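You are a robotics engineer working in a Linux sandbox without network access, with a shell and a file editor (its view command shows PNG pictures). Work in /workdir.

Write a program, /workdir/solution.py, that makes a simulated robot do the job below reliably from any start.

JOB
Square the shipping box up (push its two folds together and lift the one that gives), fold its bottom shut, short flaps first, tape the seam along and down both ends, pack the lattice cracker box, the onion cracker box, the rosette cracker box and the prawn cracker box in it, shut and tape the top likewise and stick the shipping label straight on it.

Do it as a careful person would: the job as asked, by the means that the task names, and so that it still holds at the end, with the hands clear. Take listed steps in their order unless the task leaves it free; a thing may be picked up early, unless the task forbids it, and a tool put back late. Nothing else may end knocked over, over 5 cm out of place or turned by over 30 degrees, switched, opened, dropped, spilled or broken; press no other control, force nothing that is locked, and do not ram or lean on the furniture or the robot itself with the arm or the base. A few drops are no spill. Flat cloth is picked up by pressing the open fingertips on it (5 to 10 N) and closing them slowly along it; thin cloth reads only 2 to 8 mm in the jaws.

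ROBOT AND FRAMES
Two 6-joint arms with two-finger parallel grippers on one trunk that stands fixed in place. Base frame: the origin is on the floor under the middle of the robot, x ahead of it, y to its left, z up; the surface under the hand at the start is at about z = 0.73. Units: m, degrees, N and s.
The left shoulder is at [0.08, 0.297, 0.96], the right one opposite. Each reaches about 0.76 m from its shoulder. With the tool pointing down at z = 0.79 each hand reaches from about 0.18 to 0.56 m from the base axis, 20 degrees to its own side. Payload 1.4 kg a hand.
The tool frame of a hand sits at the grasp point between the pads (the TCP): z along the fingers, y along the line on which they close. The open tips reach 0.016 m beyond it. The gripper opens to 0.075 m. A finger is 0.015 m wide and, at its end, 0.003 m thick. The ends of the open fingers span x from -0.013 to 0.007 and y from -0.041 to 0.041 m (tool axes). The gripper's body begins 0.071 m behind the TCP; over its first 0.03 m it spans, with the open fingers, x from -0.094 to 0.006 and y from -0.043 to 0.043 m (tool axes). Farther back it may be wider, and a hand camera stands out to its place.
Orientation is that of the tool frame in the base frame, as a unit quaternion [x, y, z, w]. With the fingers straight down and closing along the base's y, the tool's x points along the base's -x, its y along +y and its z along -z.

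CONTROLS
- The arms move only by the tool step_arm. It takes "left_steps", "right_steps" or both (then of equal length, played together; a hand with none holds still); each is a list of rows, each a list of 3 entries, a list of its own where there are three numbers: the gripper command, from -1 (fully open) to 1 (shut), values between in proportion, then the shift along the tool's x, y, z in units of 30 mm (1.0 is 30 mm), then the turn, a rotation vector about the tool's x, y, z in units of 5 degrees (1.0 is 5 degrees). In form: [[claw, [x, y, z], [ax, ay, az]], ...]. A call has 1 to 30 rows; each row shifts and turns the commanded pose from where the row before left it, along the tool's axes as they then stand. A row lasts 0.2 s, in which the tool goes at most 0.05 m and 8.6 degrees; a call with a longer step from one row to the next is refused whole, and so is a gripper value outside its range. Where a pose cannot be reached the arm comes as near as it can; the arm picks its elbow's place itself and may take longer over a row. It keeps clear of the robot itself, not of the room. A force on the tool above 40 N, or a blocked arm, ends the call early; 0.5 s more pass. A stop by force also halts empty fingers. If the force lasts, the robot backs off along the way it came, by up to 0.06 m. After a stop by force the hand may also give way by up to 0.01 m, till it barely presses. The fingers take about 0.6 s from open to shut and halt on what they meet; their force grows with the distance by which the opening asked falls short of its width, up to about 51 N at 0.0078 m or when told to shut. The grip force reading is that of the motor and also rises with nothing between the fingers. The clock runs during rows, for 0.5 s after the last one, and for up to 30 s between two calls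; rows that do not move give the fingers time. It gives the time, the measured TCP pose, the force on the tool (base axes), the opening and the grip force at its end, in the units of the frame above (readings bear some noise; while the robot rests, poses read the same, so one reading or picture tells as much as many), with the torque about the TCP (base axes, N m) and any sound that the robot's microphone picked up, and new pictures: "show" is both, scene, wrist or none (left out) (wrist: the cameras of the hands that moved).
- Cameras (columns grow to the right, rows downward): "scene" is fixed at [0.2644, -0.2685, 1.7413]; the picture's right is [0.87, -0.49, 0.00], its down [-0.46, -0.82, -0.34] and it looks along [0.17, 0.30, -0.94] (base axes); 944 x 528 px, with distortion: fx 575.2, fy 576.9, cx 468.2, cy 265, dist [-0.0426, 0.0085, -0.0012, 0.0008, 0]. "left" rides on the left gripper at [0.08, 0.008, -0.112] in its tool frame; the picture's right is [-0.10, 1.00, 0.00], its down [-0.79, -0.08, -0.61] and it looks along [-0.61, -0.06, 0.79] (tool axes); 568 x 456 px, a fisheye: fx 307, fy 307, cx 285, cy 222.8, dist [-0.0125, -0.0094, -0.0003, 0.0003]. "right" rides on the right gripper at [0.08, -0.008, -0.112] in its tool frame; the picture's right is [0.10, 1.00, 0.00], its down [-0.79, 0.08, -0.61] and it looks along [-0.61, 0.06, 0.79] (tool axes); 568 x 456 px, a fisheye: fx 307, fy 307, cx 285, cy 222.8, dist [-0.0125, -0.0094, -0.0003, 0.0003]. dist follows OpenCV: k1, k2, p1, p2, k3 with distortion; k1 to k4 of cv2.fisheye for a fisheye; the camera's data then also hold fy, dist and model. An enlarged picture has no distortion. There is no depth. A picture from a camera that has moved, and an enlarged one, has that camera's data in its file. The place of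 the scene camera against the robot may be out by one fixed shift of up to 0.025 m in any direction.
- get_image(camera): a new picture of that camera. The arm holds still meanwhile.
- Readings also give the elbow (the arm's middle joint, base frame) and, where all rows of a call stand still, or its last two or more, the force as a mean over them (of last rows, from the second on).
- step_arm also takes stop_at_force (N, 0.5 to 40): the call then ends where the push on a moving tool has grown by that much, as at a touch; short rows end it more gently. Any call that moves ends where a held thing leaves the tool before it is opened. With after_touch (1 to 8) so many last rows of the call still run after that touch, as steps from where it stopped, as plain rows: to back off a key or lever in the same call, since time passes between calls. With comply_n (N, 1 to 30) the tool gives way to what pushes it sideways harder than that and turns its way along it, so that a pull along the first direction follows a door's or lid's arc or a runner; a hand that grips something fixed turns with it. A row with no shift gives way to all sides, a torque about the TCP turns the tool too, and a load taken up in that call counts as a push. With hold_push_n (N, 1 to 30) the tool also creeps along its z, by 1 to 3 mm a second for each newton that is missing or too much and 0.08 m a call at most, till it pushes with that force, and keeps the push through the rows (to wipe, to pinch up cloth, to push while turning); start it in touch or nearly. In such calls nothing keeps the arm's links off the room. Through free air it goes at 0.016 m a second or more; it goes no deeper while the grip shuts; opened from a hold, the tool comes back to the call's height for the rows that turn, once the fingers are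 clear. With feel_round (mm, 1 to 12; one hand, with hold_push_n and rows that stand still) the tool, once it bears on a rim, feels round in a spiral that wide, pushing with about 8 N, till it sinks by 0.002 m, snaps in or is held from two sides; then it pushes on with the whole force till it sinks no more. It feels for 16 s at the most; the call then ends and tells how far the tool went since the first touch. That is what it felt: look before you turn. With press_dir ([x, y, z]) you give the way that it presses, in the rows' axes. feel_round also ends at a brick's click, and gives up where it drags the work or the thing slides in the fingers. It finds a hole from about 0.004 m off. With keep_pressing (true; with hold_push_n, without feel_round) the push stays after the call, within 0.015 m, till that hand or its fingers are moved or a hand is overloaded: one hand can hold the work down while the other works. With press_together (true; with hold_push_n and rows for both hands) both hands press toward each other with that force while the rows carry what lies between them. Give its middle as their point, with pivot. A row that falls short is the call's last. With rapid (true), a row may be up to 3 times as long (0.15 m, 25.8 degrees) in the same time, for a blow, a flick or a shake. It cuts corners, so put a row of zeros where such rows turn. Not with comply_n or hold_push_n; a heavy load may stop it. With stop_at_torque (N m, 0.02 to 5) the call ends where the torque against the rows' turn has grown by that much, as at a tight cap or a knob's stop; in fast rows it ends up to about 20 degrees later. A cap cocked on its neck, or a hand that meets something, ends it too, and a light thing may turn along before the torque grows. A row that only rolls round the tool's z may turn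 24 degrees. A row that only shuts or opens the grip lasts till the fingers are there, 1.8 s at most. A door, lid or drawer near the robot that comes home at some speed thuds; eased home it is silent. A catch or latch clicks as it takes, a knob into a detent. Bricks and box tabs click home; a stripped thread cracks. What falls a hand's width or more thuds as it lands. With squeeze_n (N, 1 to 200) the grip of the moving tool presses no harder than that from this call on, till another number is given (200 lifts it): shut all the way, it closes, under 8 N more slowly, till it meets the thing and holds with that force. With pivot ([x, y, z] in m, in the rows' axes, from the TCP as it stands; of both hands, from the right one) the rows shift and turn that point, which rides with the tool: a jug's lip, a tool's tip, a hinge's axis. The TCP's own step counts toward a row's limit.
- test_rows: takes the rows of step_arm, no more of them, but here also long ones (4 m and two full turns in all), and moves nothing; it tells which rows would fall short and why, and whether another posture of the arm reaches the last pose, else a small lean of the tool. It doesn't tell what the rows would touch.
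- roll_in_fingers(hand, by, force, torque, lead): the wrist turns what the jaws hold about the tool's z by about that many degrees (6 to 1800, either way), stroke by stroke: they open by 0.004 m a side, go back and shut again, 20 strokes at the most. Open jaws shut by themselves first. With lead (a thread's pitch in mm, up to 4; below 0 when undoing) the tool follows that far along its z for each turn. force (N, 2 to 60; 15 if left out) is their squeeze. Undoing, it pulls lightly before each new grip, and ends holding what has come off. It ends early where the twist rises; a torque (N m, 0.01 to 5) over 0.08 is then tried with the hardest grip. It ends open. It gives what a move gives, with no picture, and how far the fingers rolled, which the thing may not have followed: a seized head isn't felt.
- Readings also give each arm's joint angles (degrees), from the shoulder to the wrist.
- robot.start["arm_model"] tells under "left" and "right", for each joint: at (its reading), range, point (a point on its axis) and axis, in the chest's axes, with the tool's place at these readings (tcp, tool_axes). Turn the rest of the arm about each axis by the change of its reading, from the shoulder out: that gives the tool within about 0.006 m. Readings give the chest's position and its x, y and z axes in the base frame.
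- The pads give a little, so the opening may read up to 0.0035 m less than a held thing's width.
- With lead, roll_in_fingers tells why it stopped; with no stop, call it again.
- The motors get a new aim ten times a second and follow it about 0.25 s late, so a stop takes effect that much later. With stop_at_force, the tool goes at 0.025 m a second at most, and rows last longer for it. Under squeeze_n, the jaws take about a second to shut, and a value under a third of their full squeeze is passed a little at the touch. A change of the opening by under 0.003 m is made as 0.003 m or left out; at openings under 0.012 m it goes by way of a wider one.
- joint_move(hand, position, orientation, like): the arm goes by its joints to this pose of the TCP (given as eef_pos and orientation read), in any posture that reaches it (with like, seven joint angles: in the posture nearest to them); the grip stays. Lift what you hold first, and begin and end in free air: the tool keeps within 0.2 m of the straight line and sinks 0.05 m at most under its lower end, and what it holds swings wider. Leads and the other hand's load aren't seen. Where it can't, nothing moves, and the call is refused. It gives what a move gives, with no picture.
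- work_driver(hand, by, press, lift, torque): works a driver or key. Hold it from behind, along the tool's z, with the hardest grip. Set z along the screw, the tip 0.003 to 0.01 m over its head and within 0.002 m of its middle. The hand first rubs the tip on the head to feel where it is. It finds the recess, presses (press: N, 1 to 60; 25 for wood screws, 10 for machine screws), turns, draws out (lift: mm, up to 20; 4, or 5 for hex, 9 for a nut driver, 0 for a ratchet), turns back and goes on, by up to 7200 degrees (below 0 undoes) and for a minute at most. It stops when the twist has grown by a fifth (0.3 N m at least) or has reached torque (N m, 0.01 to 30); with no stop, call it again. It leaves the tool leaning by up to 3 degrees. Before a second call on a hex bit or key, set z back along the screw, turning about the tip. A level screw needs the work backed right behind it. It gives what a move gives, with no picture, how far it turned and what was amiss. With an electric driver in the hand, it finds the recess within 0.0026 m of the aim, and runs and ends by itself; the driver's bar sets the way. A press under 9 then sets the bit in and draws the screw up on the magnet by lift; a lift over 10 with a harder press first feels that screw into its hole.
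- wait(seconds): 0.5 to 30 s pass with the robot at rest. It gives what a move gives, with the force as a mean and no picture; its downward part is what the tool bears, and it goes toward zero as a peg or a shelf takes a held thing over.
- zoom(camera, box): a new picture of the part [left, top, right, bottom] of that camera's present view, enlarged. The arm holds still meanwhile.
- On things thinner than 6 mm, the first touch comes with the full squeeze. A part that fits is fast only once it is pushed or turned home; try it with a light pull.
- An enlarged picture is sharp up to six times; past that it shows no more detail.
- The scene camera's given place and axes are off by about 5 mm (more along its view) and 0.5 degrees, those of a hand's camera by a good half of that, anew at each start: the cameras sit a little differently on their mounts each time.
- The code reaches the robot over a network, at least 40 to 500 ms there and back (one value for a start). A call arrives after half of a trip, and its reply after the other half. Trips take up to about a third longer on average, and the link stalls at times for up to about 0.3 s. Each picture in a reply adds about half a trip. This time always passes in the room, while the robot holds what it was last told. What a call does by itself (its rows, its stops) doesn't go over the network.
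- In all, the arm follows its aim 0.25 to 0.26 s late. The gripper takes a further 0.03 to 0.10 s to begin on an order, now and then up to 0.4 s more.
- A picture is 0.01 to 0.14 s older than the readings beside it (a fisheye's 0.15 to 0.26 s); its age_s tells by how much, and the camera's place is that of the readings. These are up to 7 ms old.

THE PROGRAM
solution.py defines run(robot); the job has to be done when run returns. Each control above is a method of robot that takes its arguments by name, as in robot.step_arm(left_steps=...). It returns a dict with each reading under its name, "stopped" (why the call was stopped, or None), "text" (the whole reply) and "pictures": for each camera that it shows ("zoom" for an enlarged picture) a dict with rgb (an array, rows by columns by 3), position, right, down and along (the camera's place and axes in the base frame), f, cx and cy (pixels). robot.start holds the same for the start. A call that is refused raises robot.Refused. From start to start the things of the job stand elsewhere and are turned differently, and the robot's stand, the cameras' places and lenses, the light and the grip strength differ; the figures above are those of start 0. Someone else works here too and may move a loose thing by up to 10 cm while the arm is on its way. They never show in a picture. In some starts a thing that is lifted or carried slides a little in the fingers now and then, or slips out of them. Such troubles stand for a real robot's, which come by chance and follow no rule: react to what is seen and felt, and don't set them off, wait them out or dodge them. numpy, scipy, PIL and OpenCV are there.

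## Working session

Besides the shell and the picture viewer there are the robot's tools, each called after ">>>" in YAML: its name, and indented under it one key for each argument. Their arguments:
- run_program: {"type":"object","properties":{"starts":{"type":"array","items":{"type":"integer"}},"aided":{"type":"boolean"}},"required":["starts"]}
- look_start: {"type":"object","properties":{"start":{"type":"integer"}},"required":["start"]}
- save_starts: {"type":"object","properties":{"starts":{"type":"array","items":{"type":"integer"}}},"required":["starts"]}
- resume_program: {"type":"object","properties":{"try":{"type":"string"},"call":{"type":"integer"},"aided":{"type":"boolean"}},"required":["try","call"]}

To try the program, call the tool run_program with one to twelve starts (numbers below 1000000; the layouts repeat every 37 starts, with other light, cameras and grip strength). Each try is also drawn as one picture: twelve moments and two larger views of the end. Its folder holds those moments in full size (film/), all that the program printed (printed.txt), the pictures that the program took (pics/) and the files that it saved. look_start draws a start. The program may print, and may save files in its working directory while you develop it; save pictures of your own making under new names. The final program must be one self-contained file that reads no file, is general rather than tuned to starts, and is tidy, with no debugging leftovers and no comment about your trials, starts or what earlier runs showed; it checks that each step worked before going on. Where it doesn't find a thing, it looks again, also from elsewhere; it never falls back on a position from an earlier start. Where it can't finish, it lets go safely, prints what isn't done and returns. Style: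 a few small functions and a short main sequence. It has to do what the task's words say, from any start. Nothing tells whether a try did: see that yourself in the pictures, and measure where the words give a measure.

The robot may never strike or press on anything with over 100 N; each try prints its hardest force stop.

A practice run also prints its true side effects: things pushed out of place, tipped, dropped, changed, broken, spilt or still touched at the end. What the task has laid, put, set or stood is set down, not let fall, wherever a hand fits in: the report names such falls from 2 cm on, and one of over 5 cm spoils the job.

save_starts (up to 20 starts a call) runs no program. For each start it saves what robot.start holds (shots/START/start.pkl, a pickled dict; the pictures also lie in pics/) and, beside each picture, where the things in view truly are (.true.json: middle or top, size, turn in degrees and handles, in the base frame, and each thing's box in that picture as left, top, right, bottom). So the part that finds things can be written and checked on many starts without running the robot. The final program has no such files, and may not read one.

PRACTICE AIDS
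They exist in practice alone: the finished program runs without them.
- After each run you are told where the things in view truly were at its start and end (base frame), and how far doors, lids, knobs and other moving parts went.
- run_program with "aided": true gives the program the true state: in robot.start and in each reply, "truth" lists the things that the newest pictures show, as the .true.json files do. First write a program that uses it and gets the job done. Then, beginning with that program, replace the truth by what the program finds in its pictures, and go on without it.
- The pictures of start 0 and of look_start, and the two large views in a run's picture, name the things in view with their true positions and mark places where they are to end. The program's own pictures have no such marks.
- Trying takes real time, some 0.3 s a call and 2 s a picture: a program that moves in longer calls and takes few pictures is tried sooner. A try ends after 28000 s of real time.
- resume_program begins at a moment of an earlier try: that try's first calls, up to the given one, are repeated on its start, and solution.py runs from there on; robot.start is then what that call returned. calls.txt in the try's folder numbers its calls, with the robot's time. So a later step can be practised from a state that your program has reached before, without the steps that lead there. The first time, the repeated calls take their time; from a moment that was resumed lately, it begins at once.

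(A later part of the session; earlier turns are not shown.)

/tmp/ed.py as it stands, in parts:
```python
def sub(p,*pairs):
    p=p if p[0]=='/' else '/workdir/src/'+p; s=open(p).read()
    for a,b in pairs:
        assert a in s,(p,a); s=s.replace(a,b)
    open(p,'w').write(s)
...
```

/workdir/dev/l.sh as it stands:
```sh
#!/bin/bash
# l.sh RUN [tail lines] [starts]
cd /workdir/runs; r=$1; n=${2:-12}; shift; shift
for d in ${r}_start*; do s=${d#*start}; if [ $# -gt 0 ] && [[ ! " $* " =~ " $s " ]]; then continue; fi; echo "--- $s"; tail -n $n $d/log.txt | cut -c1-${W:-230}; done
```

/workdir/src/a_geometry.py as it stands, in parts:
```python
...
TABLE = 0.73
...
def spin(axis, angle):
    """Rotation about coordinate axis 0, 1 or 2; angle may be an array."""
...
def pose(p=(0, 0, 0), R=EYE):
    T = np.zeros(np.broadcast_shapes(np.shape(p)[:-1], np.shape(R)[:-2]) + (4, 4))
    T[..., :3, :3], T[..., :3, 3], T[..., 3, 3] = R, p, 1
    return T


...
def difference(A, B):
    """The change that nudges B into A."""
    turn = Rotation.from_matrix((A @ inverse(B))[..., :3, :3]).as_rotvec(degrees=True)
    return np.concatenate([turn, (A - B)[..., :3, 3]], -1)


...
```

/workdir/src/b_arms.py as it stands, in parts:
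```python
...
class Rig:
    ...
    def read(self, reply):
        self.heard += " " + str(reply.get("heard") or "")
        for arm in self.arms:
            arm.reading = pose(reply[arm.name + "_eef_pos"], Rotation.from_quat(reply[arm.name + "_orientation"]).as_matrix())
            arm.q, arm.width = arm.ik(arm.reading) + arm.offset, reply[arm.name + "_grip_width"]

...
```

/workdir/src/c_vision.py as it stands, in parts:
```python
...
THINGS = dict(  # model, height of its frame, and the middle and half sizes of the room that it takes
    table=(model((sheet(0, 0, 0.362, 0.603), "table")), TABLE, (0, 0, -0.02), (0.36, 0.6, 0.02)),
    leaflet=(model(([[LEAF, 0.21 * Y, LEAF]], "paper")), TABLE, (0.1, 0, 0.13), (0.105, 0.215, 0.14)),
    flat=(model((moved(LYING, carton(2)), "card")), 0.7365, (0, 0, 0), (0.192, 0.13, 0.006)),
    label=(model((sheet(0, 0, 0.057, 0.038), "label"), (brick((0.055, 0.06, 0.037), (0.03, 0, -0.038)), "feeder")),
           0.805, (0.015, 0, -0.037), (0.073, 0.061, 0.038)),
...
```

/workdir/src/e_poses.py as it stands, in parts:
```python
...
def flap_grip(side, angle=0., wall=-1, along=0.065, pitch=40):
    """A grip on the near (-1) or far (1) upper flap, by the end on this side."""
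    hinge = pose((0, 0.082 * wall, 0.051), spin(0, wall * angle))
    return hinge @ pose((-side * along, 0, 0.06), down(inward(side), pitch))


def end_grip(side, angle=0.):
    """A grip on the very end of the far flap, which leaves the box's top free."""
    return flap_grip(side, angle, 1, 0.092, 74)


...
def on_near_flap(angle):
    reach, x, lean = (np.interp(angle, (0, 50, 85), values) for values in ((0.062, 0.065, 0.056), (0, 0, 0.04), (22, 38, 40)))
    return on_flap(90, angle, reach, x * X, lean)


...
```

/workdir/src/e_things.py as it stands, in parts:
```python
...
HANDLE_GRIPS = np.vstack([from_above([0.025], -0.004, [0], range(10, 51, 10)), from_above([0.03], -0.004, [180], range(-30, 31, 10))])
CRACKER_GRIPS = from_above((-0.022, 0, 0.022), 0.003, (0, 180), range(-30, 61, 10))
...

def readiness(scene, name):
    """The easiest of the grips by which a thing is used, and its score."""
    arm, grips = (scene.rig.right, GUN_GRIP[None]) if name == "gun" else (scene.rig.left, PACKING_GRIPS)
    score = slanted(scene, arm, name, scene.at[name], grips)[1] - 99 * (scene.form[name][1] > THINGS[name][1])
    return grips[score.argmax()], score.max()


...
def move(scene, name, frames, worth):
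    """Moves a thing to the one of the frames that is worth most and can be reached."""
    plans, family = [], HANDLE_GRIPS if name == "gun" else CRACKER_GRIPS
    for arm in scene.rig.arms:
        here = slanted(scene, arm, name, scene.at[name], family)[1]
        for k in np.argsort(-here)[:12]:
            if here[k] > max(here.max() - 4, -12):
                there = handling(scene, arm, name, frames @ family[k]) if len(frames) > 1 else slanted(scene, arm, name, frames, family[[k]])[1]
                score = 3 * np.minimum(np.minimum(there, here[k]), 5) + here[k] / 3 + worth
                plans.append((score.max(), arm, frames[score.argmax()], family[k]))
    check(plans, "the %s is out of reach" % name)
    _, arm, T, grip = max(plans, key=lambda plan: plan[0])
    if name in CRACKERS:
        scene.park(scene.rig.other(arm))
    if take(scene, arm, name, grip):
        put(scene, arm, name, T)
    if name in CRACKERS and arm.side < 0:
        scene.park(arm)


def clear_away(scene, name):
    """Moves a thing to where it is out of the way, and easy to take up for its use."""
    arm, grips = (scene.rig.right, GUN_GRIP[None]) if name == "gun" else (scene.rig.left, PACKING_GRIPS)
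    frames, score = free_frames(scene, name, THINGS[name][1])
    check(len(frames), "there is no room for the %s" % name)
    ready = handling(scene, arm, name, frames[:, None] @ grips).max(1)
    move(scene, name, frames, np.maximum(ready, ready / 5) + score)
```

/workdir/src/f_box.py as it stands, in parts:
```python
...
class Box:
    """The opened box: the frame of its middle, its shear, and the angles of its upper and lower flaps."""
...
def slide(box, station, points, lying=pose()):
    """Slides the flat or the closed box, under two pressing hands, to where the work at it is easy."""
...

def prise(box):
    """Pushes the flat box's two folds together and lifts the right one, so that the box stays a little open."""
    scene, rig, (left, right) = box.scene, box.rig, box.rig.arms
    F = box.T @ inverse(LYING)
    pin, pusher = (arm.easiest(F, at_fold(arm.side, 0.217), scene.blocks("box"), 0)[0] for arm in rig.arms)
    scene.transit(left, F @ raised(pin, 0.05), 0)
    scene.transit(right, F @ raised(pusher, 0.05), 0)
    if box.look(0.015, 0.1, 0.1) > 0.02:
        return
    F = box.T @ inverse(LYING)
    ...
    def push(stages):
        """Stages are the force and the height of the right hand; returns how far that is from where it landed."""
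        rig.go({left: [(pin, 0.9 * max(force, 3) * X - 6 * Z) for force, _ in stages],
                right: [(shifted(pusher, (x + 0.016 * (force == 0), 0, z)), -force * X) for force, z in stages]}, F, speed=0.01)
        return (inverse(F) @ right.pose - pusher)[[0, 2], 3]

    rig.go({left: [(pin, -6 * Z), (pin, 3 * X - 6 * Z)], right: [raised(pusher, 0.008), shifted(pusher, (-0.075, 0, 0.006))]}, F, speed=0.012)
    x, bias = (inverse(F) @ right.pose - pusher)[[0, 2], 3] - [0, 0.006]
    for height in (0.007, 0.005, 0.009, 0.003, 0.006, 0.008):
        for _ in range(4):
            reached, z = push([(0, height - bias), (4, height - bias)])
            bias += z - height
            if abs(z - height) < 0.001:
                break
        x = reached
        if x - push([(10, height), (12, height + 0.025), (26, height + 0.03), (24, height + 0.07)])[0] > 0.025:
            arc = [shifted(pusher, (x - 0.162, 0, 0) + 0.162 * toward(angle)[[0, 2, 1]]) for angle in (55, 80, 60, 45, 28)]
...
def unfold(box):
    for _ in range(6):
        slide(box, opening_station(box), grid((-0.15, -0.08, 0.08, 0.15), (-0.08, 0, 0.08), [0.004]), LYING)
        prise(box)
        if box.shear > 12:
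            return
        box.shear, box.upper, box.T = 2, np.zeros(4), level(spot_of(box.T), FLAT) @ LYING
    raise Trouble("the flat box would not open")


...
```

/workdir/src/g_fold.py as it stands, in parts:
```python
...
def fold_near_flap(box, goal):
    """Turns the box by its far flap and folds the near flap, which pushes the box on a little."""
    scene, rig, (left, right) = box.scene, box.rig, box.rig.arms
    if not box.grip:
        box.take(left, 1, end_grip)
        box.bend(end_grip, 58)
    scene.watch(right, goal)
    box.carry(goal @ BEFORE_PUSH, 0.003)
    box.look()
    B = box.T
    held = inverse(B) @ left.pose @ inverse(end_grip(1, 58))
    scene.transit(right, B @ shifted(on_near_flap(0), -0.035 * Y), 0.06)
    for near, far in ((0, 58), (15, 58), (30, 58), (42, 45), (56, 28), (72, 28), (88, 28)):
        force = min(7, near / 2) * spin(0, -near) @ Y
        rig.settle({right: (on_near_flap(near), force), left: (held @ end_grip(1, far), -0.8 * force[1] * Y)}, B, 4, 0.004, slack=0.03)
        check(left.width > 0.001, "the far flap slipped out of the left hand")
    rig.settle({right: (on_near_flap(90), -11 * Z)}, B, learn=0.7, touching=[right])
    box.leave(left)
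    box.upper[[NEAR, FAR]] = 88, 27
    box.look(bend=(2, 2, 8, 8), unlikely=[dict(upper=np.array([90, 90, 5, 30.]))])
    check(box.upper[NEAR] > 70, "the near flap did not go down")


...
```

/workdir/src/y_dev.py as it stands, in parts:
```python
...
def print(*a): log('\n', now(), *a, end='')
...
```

>>> resume_program:
  try: "113_start20"
  call: 233
  aided: true

```text
start 20: the program ran to its end; ended at 717 s after 197 calls; force stops 0; side effects: none; picture: runs/115_start20/film.png
truly, at the start (base frame, m): shipping box middle [0.45, -0.088, 0.732], turned -90.0 degrees; lattice cracker box middle [0.336, 0.149, 0.749], turned 98.0 degrees; shipping box inside top [0.405, -0.088, 0.813], turned -90.0 degrees; onion cracker box middle [0.337, 0.321, 0.749], turned -89.0 degrees; rosette cracker box middle [0.441, 0.157, 0.749], turned -12.0 degrees; prawn cracker box middle [0.487, 0.296, 0.749], turned -108.0 degrees; shipping label middle [0.575, 0.162, 0.805], turned -90.0 degrees; shipping box left bottom flap middle [0.363, -0.058, 0.738], turned to 0.0 degrees (shut 90.0, open 0.0); shipping box front bottom flap middle [0.359, -0.088, 0.732], turned to 0.0 degrees (shut 90.0, open 0.0); shipping box left wall middle [0.45, -0.058, 0.738], turned to 2.0 degrees (shut 90.0, open 0.0); shipping box back bottom flap middle [0.359, -0.248, 0.741], turned to 0.0 degrees (shut 90.0, open 0.0); shipping box left top flap middle [0.537, -0.058, 0.738], turned to 0.0 degrees (shut 90.0, open 0.0); shipping box front top flap middle [0.541, -0.088, 0.732], turned to 0.0 degrees (shut 90.0, open 0.0); shipping box back wall middle [0.45, -0.248, 0.741], turned to 178.0 degrees (shut 90.0, open 0.0); label feeder middle [0.601, 0.162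, 0.767], turned -90.0 degrees; shipping box back top flap middle [0.541, -0.248, 0.741], turned to 0.0 degrees (shut 90.0, open 0.0)
truly, at the end (base frame, m): shipping box middle [0.5, -0.023, 0.782], turned -79.0 degrees; lattice cracker box middle [0.336, 0.149, 0.749], turned 98.0 degrees; shipping box inside top [0.42, -0.039, 0.738], turned -79.0 degrees; onion cracker box middle [0.337, 0.321, 0.749], turned -89.0 degrees; rosette cracker box middle [0.439, 0.164, 0.749], turned -7.0 degrees; prawn cracker box middle [0.487, 0.296, 0.749], turned -108.0 degrees; shipping label middle [0.575, 0.162, 0.805], turned -90.0 degrees; shipping box left top flap middle [0.398, 0.073, 0.87], turned to 0.9 degrees (shut 90.0, open 0.0); shipping box left wall middle [0.397, 0.074, 0.782], turned to 92.0 degrees (shut 90.0, open 0.0); shipping box right top flap middle [0.44, -0.145, 0.87], turned to 0.6 degrees (shut 90.0, open 0.0); shipping box back top flap middle [0.337, -0.049, 0.874], turned to -1.4 degrees (shut 90.0, open 0.0); shipping box left bottom flap middle [0.404, 0.034, 0.736], turned to 89.9 degrees (shut 90.0, open 0.0); shipping box right wall middle [0.44, -0.146, 0.782], turned to 92.0 degrees (shut 90.0, open 0.0); shipping box front top flap middle [0.496, -0.024, 0.874], turned to 5.7 degrees (shut 90.0, open 0.0); shipping box back wall middle [0.338, -0.049, 0.782], turned to 88.0 degrees (shut 90.0, open 0.0); label feeder middle [0.601, 0.162, 0.767], turned -90.0 degrees
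truly, parts that move: shipping box left bottom flap turns from 90 (shut) to 0 (open) degrees: 0 at the start, -3.2 to 166.6 on the way, 89.9 at the end; shipping box front bottom flap turns from 90 (shut) to 0 (open) degrees: 0 at the start, -3.1 to 90.3 on the way, 90.2 at the end; shipping box left wall turns from 90 (shut) to 0 (open) degrees: 2 at the start, 2 to 112.5 on the way, 92 at the end; shipping box back bottom flap turns from 90 (shut) to 0 (open) degrees: 0 at the start, -6.4 to 90.3 on the way, 90.1 at the end; shipping box left top flap turns from 90 (shut) to 0 (open) degrees: 0 at the start, -1.3 to 1.3 on the way, 0.9 at the end; shipping box front top flap turns from 90 (shut) to 0 (open) degrees: 0 at the start, -2.1 to 12.6 on the way, 5.7 at the end; shipping box back wall turns from 90 (shut) to 0 (open) degrees: 178 at the start, 67.5 to 178 on the way, 88 at the end; shipping box back top flap turns from 90 (shut) to 0 (open) degrees: 0 at the start, -2.8 to 2.8 on the way, -1.4 at the end
```

```bash
cd /workdir; W=500 dev/l.sh 115 70 | sed 's/\[[lr] gap[^]]*\]//g'
```

```text
--- 20

== 4 fold_long_flaps #0 t=405 spot (0.464,-0.124,-40) 24
 #9 fold_near (0.452,-0.127,-43) mv8 88[93,94,-3,59] 79 T88[88,93,-1,59] e3,-4,-6/-1 l1,0,-1 r-1,-0,-1 
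  #11 L1796  r1,-3,-0 f-1,-2,0 l-0,2,-1 f-1,3,4 T88[88,93,2,59] @-6,3,5/2,-1,1 P-59,36,75 7,-98,106 th2
  #12 L1796  r3,4,3 f2,-8,3 l-1,2,-6 f-1,8,3 T88[88,93,11,62] @-7,5,2/-0,-1,2 P-58,32,74 8,-81,108 th1
  #13 L1796  r3,4,2 f4,-8,6 l-1,3,-6 f-1,7,3 T88[88,93,11,62] @-7,6,2/-0,-1,2 P-58,32,75 8,-82,107 th1
  #14 L1796  r3,4,2 f4,-7,6 l-1,3,-6 f-0,8,0 T88[88,93,11,62] @-7,6,2/-0,-1,2 P-58,32,75 7,-82,106 th1
  #15 L1796  r2,4,2 f3,-6,6 l-1,2,-5 f1,6,0 T88[88,93,11,62] @-7,6,2/0,-1,3 P-58,32,75 7,-82,106 th1
  #16 L1796  r-5,-14,-3 f2,-8,8 l-2,3,-5 f1,8,1 T88[88,93,11,62] @-7,7,2/-0,-1,3 P-58,32,76 -0,-84,96 th1
  #17 L1796  r-5,-11,-4 f2,-9,6 l-2,5,-5 f1,8,-0 T88[88,93,11,62] @-8,10,2/-0,-1,3 P-58,31,76 -0,-83,94 th1
  #18 L1796  r-5,-9,-5 f1,-11,5 l-3,5,-5 f0,10,-0 T88[88,93,11,62] @-8,10,1/0,-0,3 P-58,31,76 -0,-83,94 th0
  #19 L1796  r-4,-9,-5 f-0,-13,5 l-3,6,-4 f-0,9,-0 T88[88,93,11,62] @-8,11,1/-0,-1,3 P-58,31,76 0,-83,94 th1
  #20 L1796  r1,-9,-11 f1,-10,4 l-7,16,-8 f-0,9,-0 T88[88,93,15,52] @-12,27,1/-0,0,6 P-58,35,83 4,-85,83 th0
  #21 L1796  r-0,-8,-10 f3,-8,3 l-7,17,-7 f-0,9,0 T88[88,93,15,51] @-12,28,0/0,0,6 P-58,36,84 3,-84,84 th0
  #22 L1796  r-1,-8,-8 f1,-8,3 l-7,17,-7 f-1,9,0 T88[88,93,15,51] @-12,28,0/0,0,6 P-58,36,84 2,-84,87 th0
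  #23 L1796  r-2,-7,-5 f1,-9,2 l-7,17,-7 f-1,9,1 T88[88,93,15,51] @-12,28,0/0,0,6 P-58,36,84 1,-83,89 th0
  #24 L1796  r-5,-6,1 f1,-7,4 l-7,15,-7 f-1,7,-1 T88[88,93,35,34] @-12,27,1/-0,0,6 P-58,48,94 6,-68,86 th0
  #25 L1796  r-4,-3,-2 f0,-8,4 l-6,15,-7 f-2,7,0 T88[89,93,42,34] @-11,26,0/0,0,6 P-58,48,94 6,-64,83 th0
  #26 L1796  r-4,-3,-3 f-0,-7,4 l-6,15,-7 f-1,7,-0 T88[89,93,42,34] @-11,26,0/0,0,6 P-58,48,94 6,-64,83 th0
  #27 L1796  r-4,-2,-3 f-1,-6,4 l-6,15,-7 f-0,7,1 T88[89,93,43,34] @-10,26,0/-0,0,6 P-58,48,94 7,-63,82 th0
  #28 L1796  r-17,-6,2 f-5,-8,10 l-6,15,-7 f-1,7,-0 T88[88,93,56,34] @-9,25,0/0,0,6 P-59,49,95 12,-58,74 th0
  #29 L1796  r-7,-4,-1 f-5,-6,8 l-5,15,-7 f0,6,0 T92[88,93,63,33] @-4,25,0/0,0,6 P-63,49,95 16,-56,71 th0
  #30 L1796  r-6,-4,-1 f-4,-6,8 l-5,15,-7 f1,5,0 T92[88,93,63,33] @-3,25,0/0,0,6 P-65,49,95 16,-56,71 th0
  #31 L1796  r-6,-4,-2 f-3,-5,8 l-5,15,-7 f0,6,0 T92[88,93,64,33] @-3,25,0/0,0,6 P-64,49,95 17,-56,70 th0
  #32 L1796  r-16,-3,-0 f-6,-5,10 l-5,15,-7 f3,4,-1 T92[90,93,89,33] @-3,25,0/-0,-0,6 P-64,49,95 22,-52,59 th0
  #33 L1796  r-7,-0,-1 f-7,-3,9 l-5,15,-7 f3,4,-1 T92[90,93,90,33] @-3,24,0/-0,-0,6 P-64,50,95 31,-49,57 th0
  #34 L1796  r-7,-0,-1 f-7,-4,9 l-5,14,-7 f3,4,-1 T92[90,93,90,33] @-3,24,0/-0,0,6 P-64,50,95 31,-49,57 th0
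  #35 L1796  r-5,-1,-1 f-7,-3,7 l-5,14,-7 f2,3,-0 T92[90,93,90,33] @-2,23,0/-0,-0,6 P-65,50,95 32,-49,58 th0
  #36 L1798  r-5,-2,-2 f-8,-4,18 T92[90,93,90,33] @-3,22,0/0,-0,6 P-64,50,95 33,-48,56 th0
  #37 L1798  r-5,-2,-2 f-10,-5,16 T92[90,93,90,33] @-3,22,0/0,0,6 P-64,50,95 33,-48,55 th0
 #42 fold_near (0.477,-0.116,-38) mv28 92[91,93,90,35] 84/72 T92[90,93,90,35] e3,-5,-0/-1 l-1,-1,-2 r-1,3,2 
 #58 fold_long (0.476,-0.117,-38) mv2 92[90,90,91,91] 76/55 T92[90,93,90,90] e2,-5,-0/-2 l2,-2,1 r-0,3,-1 
== 5 tape_seam #58 t=477
 #58 take r gun 8 gun -4,-4/-0; w22 True inhand 6 -2,-0,-4 91 inhand 6 -2,-0,-4 91 87,11y-54 98,38y-41 124,-64 123,-53 123,-47R 122,-33R 121,-11R 137,6 137,31 95,12R 70,12R 46,12R 15,12R -21,12R -46,12R -77,11R -92,11 -100,12R -110,12 -128,0 -112,-14R -112,-27R -112,-49R -112,-61S -143,-59
 #115 put gun (0.369,-0.651,40) inhand 6 -2,-0,-4 92 gun -5,-4/-1;
 #131 tape_seam (0.485,-0.123,-36) mv10 92[90,90,94,93] 80/72 T92[90,93,90,90] e3,-5,-0/-1 l-1,-2,-0 r1,0,2 
== 6 turn_over #131 t=611 spot (0.428,-0.088,3) 11
 #136 slide (0.483,-0.123,-37) mv2 92[90,90,94,93] 86 T92[90,93,90,90] e1,-5,-0/-1 l-1,-3,-1 r2,2,0 
 #144 slide (0.434,-0.066,6) mv23 92[90,90,94,93] 76 T92[90,93,90,90] e1,-3,0/-2 l0,0,-2 r1,-1,2 
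 #148 slide (0.424,-0.078,9) mv7 92[90,90,94,93] 83 T92[90,92,90,90] e1,-4,1/-2 l0,-1,-0 r1,2,1 
 #152 slide (0.426,-0.088,7) mv5 92[90,90,94,93] 81 T92[90,92,90,90] e1,-4,2/-2 l-0,-1,-1 r1,2,1 
 #156 slide (0.426,-0.082,7) mv5 92[90,90,94,93] 70 T92[90,92,90,90] e3,-2,-0/-1 l-1,-1,-2 r0,2,1 
 #161 roll_over (0.428,-0.083,7) mv3 92[90,90,94,93] 80 T92[90,92,90,90] e6,-3,-0/-2 l-1,-1,3 r0,3,-3 
 #179 roll_over (0.402,-0.084,6) mv3 90[0,2,3,-1] 85/82/59 T88[1,1,6,-1] e5,-4,4/-1 l-2,-1,-0 r1,0,2  spot (0.428,-0.040,-80) 18
 #183 take (0.401,-0.086,-174) mv2 88[2,3,-2,6] 83 T88[1,1,6,-1] e3,-5,4/179 l-1,-2,0 r-0,2,1 
 #197 turn_over (0.423,-0.042,-80) mv6 88[-3,1,-4,6] 79 T88[1,1,6,-1] e4,-6,4/179 l-1,-1,0 r-0,1,1 
== 7 pack #197 t=715
```

```bash
cd /workdir; cat > /tmp/t3.py <<'E'
exec(open('/tmp/h2.py').read())
for f in sorted(glob.glob('/workdir/runs/1[01][0-9]_start*/state_[49].pkl')):
    d=pickle.load(open(f,'rb')); g=d['box']['grip'][2]; n=end_grip(1,d['box']['upper'][3]); c=difference(g,n)
    print(f.split('/')[3][:3],f.split('/')[3][9:],f[-5],np.round(c[3:]*1000).astype(int),np.round(c[:3]).astype(int),end=' | ')
E
python3 /tmp/t3.py
```

```text
100 14 9 [-7  6 27] [-31   0   1] | 101 14 9 [-7  6 27] [-31   0   1] | 103 44 4 [ 2  2 -3] [2 0 1] | 103 67 4 [ 1 -3  1] [1 0 1] | 103 67 9 [-2 -4 -5] [1 0 1] | 105 74 4 [3 0 1] [3 0 1] | 105 75 4 [2 1 1] [2 0 1] | 105 75 9 [ 1 -6 -1] [1 0 1] | 105 77 4 [-3  1  0] [1 0 2] | 105 77 9 [ 1 -4 -4] [2 0 1] | 105 79 4 [-2 -8  2] [3 0 0] | 105 81 4 [ 3  1 -1] [2 0 0] | 105 81 9 [ 0 -3 -4] [2 0 0] | 105 82 4 [ 1  4 -2] [3 0 1] | 105 82 9 [-2 -3 -5] [2 0 1] | 105 85 4 [ 3 -3  0] [ 3 -1  0] | 113 12 4 [ 1  5 -1] [1 0 1] | 113 13 4 [ 5  3 -2] [4 0 1] | 113 17 4 [0 0 0] [4 0 1] | 113 20 4 [ 4  3 -2] [ 3 -1  1] | 113 26 4 [ 1 -1  0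] [3 0 1] | 113 27 4 [-1 -5  3] [3 0 0] | 113 76 4 [0 0 0] [3 0 1] | 113 79 4 [ 0 -5  3] [3 0 0] | 115 20 4 [ 4  3 -2] [ 3 -1  1] | 
```

```bash
cd /workdir; cat > /tmp/e3.py <<'E'
exec(open('/tmp/ed.py').read())
sub('e_poses.py',("flap_grip(side, angle, 1, 0.092, 74)","flap_grip(side, angle, 1, 0.097, 74)"),("(0, 0, 0.04), (22, 38, 40)","(0.01, 0.01, 0.04), (22, 38, 40)"))
sub('g_fold.py',("(30, 58), (42, 45)","(28, 52), (42, 40)"))
E
python3 /tmp/e3.py
sed -n '/== 1 /,$p' runs/113_start19/log.txt | sed 's/\[[lr] gap[^]]*\]//g' | cut -c1-200 | head -24; TRACE="prise push" dev/b.sh 2 113 1
```

```text
== 1 unfold #76 t=164 spot (0.440,-0.184,-110) 9
 #80 slide (0.411,-0.199,-80) mv0 2[-0,0,-0,-0] 90 T2[0,-0,0,0] e11,3,-0/1 l1,0,-3 
 #87 slide (0.442,-0.190,-106) mv6 2[-0,0,-0,-0] 93 T2[0,-,-0,0] e11,5,-1/1 l-0,-2,-2 
 #91 slide (0.446,-0.187,-111) mv5 2[-0,0,-0,-0] 96 T2[0,-0,-0,0] e10,5,-0/1 l1,-2,-2 r0,0,2 
 #95 slide (0.447,-0.187,-111) mv1 2[-0,0,-0,-0] 94 T2[0,-0,-0,0] e11,4,-0/1 l-1,-1,-3 r-0,-0,1 
 #100 prise (0.448,-0.186,-111) mv1 2[-0,0,-0,-0] 94 T2[0,-0,-0,0] e12,5,-0/1 l-2,-1,-2 r1,3,1 
 #114 prise (0.416,-0.231,-103) mv54 3[0,0,-0,0] 93/11 T2[-,0,-,0] e13,3,1/1 l-2,-2,-0 r0,1,1  spot (0.440,-0.184,-109) 9
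 #119 slide (0.415,-0.231,-103) mv1 2[-0,0,-0,-0] 95 T2[0,-,0,0] e11,3,-1/1 l-0,1,-4 r1,-0,2 
 #127 slide (0.441,-0.202,-110) mv18 2[-0,0,-0,-0] 91 T2[0,0,0,0] e12,6,-0/1 l1,-1,-2 r-1,-0,1 
 #131 slide (0.445,-0.185,-110) mv10 2[-0,0,-0,-0] 93 T2[0,0,0,0] e12,5,-0/1 l1,-1,-2 r-1,-0,1 
 #135 slide (0.444,-0.185,-110) mv1 2[-0,0,-0,-0] 94 T2[0,0,0,0] e11,5,-0/1 l-1,0,-3 r0,-1,1 
 #140 prise (0.446,-0.184,-110) mv1 2[-0,0,-0,-0] 91 T2[0,0,0,0] e12,6,-0/1 l-2,-1,-2 r1,1,2  STOP 149 in row 8 (left hand): the force on the tool passed its limit a  
 #154 prise (0.433,-0.201,-110) mv21 3[0,0,-0,-0] 94/52 T2[0,0,-,0] e11,4,1/1 l-2,-2,-1 r1,1,1  spot (0.440,-0.184,-110) 9
 #161 prise (0.434,-0.200,-109) mv1 2[0,0,-0,0] 91 T2[0,0,0,0] e12,5,-0/1 l-1,0,-3 r1,1,1 
 #175 prise (0.403,-0.243,-102) mv53 3[0,0,-0,0] 93/10 T2[0,0,-,0] e12,4,1/1 l-2,-1,-1 r1,1,1  spot (0.440,-0.184,-108) 9
 #180 slide (0.402,-0.244,-102) mv1 2[-0,0,-0,-0] 93 T2[0,-,0,0] e11,3,-1/1 l-0,1,-4 r1,-1,2 
 #188 slide (0.437,-0.204,-110) mv20 2[-0,0,-0,-0] 93 T2[0,0,0,0] e12,5,-0/1 l0,-1,-2 r-0,-0,1 
 #192 slide (0.444,-0.185,-109) mv10 2[-0,0,-0,-0] 95 T2[0,0,-0,0] e12,6,-0/1 l1,-1,-2 r-1,-0,1 
 #196 slide (0.443,-0.185,-109) mv1 2[-0,0,-0,-0] 96 T2[0,0,-0,0] e11,5,-0/1 l-1,0,-3 r1,-1,1 
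 #201 prise (0.444,-0.185,-109) mv1 2[-0,0,-0,-0] 95 T2[0,0,-0,0] e12,6,-0/1 l-2,-1,-2 r0,2,1 
 #215 prise (0.447,-0.171,-112) mv14 3[0,0,-0,0] 97/43 T2[0,0,0,-] e11,4,1/1 l-2,-2,-2 r1,1,1  spot (0.440,-0.184,-110) 9
 #220 slide (0.446,-0.171,-112) mv1 2[0,0,-0,-0] 96 T2[0,0,0,0] e10,4,-0/1 l0,1,-3 r-0,-1,2 
 #227 slide (0.450,-0.188,-110) mv10 2[0,0,-0,-0] 93 T2[0,0,-0,0] e9,3,-0/1 l2,1,-2 
 #230 slide (0.449,-0.188,-110) mv5 2[0,0,-0,-0] 94 T2[0,0,-0,0] e9,3,-0/1 l2,1,-2 
113_start12 call 70; 113_start13 call 71; 113_start17 call 89; 113_start19 call 75; 113_start20 call 70; 113_start24 call 70; 113_start26 call 70; 113_start27 call 70; 113_start76 call 69; 113_start79 call 71; 
```

>>> resume_program:
  try: "113_start19"
  call: 75
  aided: true

```text
start 19: the program ran to its end; ended at 272 s after 60 calls; force stops 0; side effects: none; picture: runs/116_start19/film.png
truly, at the start (base frame, m): shipping box middle [0.388, -0.123, 0.732], turned -81.0 degrees; lattice cracker box middle [0.28, 0.081, 0.749], turned 32.0 degrees; shipping box inside top [0.344, -0.13, 0.813], turned -81.0 degrees; onion cracker box middle [0.288, 0.245, 0.749], turned 170.0 degrees; rosette cracker box middle [0.402, 0.075, 0.749], turned 161.0 degrees; prawn cracker box middle [0.385, 0.21, 0.749], turned -86.0 degrees; shipping label middle [0.494, 0.203, 0.805], turned -71.0 degrees; shipping box left bottom flap middle [0.297, -0.106, 0.738], turned to 0.0 degrees (shut 90.0, open 0.0); shipping box front bottom flap middle [0.298, -0.137, 0.732], turned to 0.0 degrees (shut 90.0, open 0.0); shipping box left wall middle [0.384, -0.093, 0.738], turned to 2.0 degrees (shut 90.0, open 0.0); shipping box left top flap middle [0.47, -0.08, 0.738], turned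 to 0.0 degrees (shut 90.0, open 0.0); shipping box front top flap middle [0.478, -0.109, 0.732], turned to 0.0 degrees (shut 90.0, open 0.0); shipping box back bottom flap middle [0.322, -0.295, 0.741], turned to 0.0 degrees (shut 90.0, open 0.0); label feeder middle [0.519, 0.212, 0.767], turned -71.0 degrees; shipping box back wall middle [0.412, -0.281, 0.741], turned to 178.0 degrees (shut 90.0, open 0.0); shipping box back top flap middle [0.503, -0.267, 0.741], turned to 0.0 degrees (shut 90.0, open 0.0)
truly, at the end (base frame, m): shipping box middle [0.321, -0.095, 0.861], turned -60.0 degrees; lattice cracker box middle [0.28, 0.081, 0.749], turned 32.0 degrees; shipping box inside top [0.392, -0.055, 0.906], turned -60.0 degrees; onion cracker box middle [0.288, 0.245, 0.749], turned 170.0 degrees; rosette cracker box middle [0.404, 0.085, 0.749], turned 162.0 degrees; prawn cracker box middle [0.385, 0.21, 0.749], turned -86.0 degrees; shipping label middle [0.494, 0.203, 0.805], turned -71.0 degrees; shipping box left bottom flap middle [0.344, -0.026, 0.949], turned to 0.6 degrees (shut 90.0, open 0.0); shipping box back bottom flap middle [0.474, -0.15, 0.953], turned to 1.0 degrees (shut 90.0, open 0.0); shipping box front bottom flap middle [0.321, -0.095, 0.953], turned to 0.2 degrees (shut 90.0, open 0.0); shipping box right bottom flap middle [0.452, -0.22, 0.949], turned to -0.0 degrees (shut 90.0, open 0.0); shipping box left wall middle [0.344, -0.025, 0.861], turned to 39.7 degrees (shut 90.0, open 0.0); shipping box back wall middle [0.474, -0.15, 0.861], turned to 140.3 degrees (shut 90.0, open 0.0); shipping box right wall middle [0.452, -0.22, 0.861], turned to 39.7 degrees (shut 90.0, open 0.0); shipping box left top flap middle [0.344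, -0.024, 0.774], turned to -1.1 degrees (shut 90.0, open 0.0); shipping box back top flap middle [0.474, -0.15, 0.77], turned to 0.5 degrees (shut 90.0, open 0.0)
truly, parts that move: shipping box left bottom flap turns from 90 (shut) to 0 (open) degrees: 0 at the start, 0 to 0.6 on the way, 0.6 at the end; shipping box front bottom flap turns from 90 (shut) to 0 (open) degrees: 0 at the start, 0 to 0.2 on the way, 0.2 at the end; shipping box left wall turns from 90 (shut) to 0 (open) degrees: 2 at the start, 2 to 42.6 on the way, 39.7 at the end; shipping box left top flap turns from 90 (shut) to 0 (open) degrees: 0 at the start, -1.1 to 0 on the way, -1.1 at the end; shipping box front top flap turns from 90 (shut) to 0 (open) degrees: 0 at the start, 0 to 0.1 on the way, 0 at the end; shipping box back bottom flap turns from 90 (shut) to 0 (open) degrees: 0 at the start, -4.9 to 1 on the way, 1 at the end; shipping box back wall turns from 90 (shut) to 0 (open) degrees: 178 at the start, 137.4 to 178 on the way, 140.3 at the end; shipping box back top flap turns from 90 (shut) to 0 (open) degrees: 0 at the start, 0 to 0.6 on the way, 0.5 at the end
```

```bash
cd /workdir; W=150 dev/l.sh 116 60 | sed 's/\[[lr] gap[^]]*\]//g; s/\[[-0-9,]*\]//g' | head -36
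```

```text
--- 19

== 1 unfold #0 t=164 spot (0.440,-0.184,-110) 9
 #4 slide (0.411,-0.199,-80) mv0 2 91 T2 e11,3,-1/1 l1,0,-3 
 #11 slide (0.444,-0.190,-105) mv7 2 94 T2 e11,5,-1/1 l-1,-2,-2 
 #15 slide (0.447,-0.187,-110) mv5 2 96 T2 e10,5,-0/1 l0,-2,-2 r0,1,2 
 #19 slide (0.448,-0.187,-111) mv1 2 95 T2 e11,4,-0/1 l-1,-1,-3 r-0,1,1 
 #24 prise (0.449,-0.186,-111) mv1 2 93 T2 e12,6,-0/1 l-2,-1,-2 r1,2,1 
  #25 L1559  l-0,4,6 f-0,3,2 r1,3,6 f0,0,1 T2 @9,-9,0/90,-1,-1
  #26 L1559  l0,-2,-5 f-0,-3,1 r-1,-2,-1 f-1,-0,0 T2 @9,-9,0/90,-1,-1
  #27 L1560  l0,4,13 f0,-3,3 r-1,2,11 f1,-1,9 T2 @9,-9,0/91,-1,-1
  #28 L1569  l4,-1,-0 f-1,-4,4 r28,-3,-6 f7,-1,2 T2 @-13,-8,1/90,-1,-2
  #29 L1565  l4,-1,-0 f-2,-3,4 r2,-2,-2 f4,-0,1 T2 @-13,-8,0/90,-2,-2
  #30 L1565  l4,-1,-0 f-2,-1,4 r2,0,1 f6,-0,3 T2 @-13,-8,-0/90,-2,-2
  #31 L1565  l4,-1,-0 f-2,-3,5 r2,1,3 f5,-1,2 T2 @-15,-8,-0/90,-1,-1
  #32 L1565  l4,-1,-0 f-3,-1,5 r2,1,3 f5,-0,2 T2 @-15,-8,-0/90,-1,-1
  #33 L1565  l10,-1,1 f-16,-5,4 r-27,-3,11 f16,-3,5 T32 @-27,-10,40/90,-1,-2
  #34 L1580  l4,-1,0 f-3,1,5 r2,2,3 f0,-0,0 T28 @-25,-9,35/91,-1,-1
  #35 L1583  l0,-0,-10 f0,3,-0 r-1,-4,-5 f-0,1,-2 T24 @-22,-8,30/90,-1,-1
 #38 prise (0.459,-0.157,-111) mv44 25 37/83 T24 e10,5,1/1 l-2,-1,-1 r1,0,1 
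== 2 stand_up #38 t=232 spot (0.404,-0.112,-60) 16
 #43 stand_up (0.459,-0.158,-111) mv1 25 81 T24 e10,4,1/1 l-0,1,-4 r-0,1,2 
 #60 stand_up (0.406,-0.120,-59) mv8 40 82 T40 e8,3,-0/2 l-3,-1,-2 r-1,0,2 
== 3 fold_short_flaps #60 t=271
```

```bash
cd /workdir; cat > /tmp/e4.py <<'E'
exec(open('/tmp/ed.py').read())
sub('f_box.py',("def prise(box):\n    \"\"\"Pushes the flat box's two folds together and lifts the right one, so that the box stays a little open.\"\"\"",
"def prise(box, first):\n    \"\"\"Pushes the flat box's two folds together and lifts the right one, so that the box stays a little open.\n\n    The right fingertips try heights about the first: too low, the fold does not give; too high, they ride over it.\n    \"\"\""),
("for height in (0.007, 0.005, 0.009, 0.003, 0.006, 0.008):","for height in np.maximum(first + np.array([0, -0.002, 0.002, -0.004, 0.001]), 0.001):"),
("    for _ in range(6):\n        slide(box, opening","    for height in (0.0065, 0.004, 0.002, 0.0055, 0.003):\n        slide(box, opening"),("        prise(box)\n","        prise(box, height)\n"))
sub('e_things.py',
('''    """Moves a thing to where it is out of the way, and easy to take up for its use."""''','''    """Moves a thing to where it is out of the way, and easy to take up for its use; one that stands on edge is laid over."""'''),
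("""    move(scene, name, frames, np.maximum""","""    if on_edge(scene, name):
        half = scene.form[name][3]
        R = spin(0, 60) if half[0] > half[1] else spin(1, 75)
        frames = frames @ pose((np.abs(R[2]) @ half + TABLE - THINGS[name][1]) * Z, R)
    move(scene, name, frames, np.maximum"""),
("- 99 * (scene.form[name][1] > THINGS[name][1])","- 99 * on_edge(scene, name)"),
("def readiness(","""def on_edge(scene, name):
    return scene.form[name][1] > THINGS[name][1] + 0.002


def readiness("""),
("""    plans, family = [], HANDLE_GRIPS if name == "gun" else CRACKER_GRIPS
""","""    plans, family = [], HANDLE_GRIPS if name == "gun" else CRACKER_GRIPS[np.abs(CRACKER_GRIPS[:, 0, 3]) < scene.form[name][3][0]]
"""))
E
python3 /tmp/e4.py; cat /tmp/k3.py | head -30; cat /tmp/p1.py; cd /tmp; python3 k3.py 9 18 22 28 31 6
```

```text
exec(open('/tmp/p1.py').read())
def plan(s,title='',extra=()):
    im=np.full((400,400,3),255,np.uint8); px=lambda P:np.int32(np.c_[200-P[:,1]*270,330-P[:,0]*270])
    sq=np.array([(-1,-1,0),(1,-1,0),(1,1,0),(-1,1,0)])
    col=dict(lattice=(255,140,0),onion=(0,160,0),rosette=(255,80,160),prawn=(0,60,255),gun=(255,0,0),label=(0,0,0),flat=(150,100,50))
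    for k,T in s.at.items():
        cv2.polylines(im,[px(place(T@pose(THINGS[k][2]),sq*THINGS[k][3]))],True,col.get(k,(150,150,150)),1,cv2.LINE_AA)
        if k in('gun','label'): cv2.circle(im,tuple(px(place(T,-0.055*X)[None])[0].tolist()),3,col[k],-1)
    for a in s.rig.arms:
        c=tuple(px(a.axis[None])[0].tolist()); cv2.circle(im,c,4,(0,0,0),-1); cv2.circle(im,c,int(0.55*270),(200,200,255),1)
    cv2.polylines(im,[px(sq*TRUNK[1])],True,(0,0,0),1)
    for P in extra: cv2.polylines(im,[px(P)],True,(0,200,200),1,cv2.LINE_AA)
    cv2.putText(im,title,(5,390),0,0.6,(0,0,0),1,cv2.LINE_AA); return im
if __name__=='__main__': tile([plan(mk(int(n)),n) for n in sys.argv[1:]],4,400)
exec(open('/tmp/h2.py').read())
LAY=pickle.load(open('/tmp/layouts.pkl','rb')); LAY[31]['table']=np.array([0.357,-0.38,-45]); LAY[31]['leaflet']=np.array([0.44,-0.53,-45]); LAY[36]['leaflet']=np.array([0.55,-0.42,-41])
for n,(x,y,a) in {6:(0.037,-0.524,-14),21:(0.076,-0.527,-23),28:(0.155,-0.478,-41),31:(0.108,-0.497,-45)}.items(): LAY[n]['gun']=np.r_[(np.array([x,y,0])+spin(2,a)@[-0.0934,-0.017,0])[:2],a]
def mk(n):
    s=Scene(Rig(Fake(n))); s.at={k:level(v,THINGS[k][1]) for k,v in LAY[n].items()}; return s
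```

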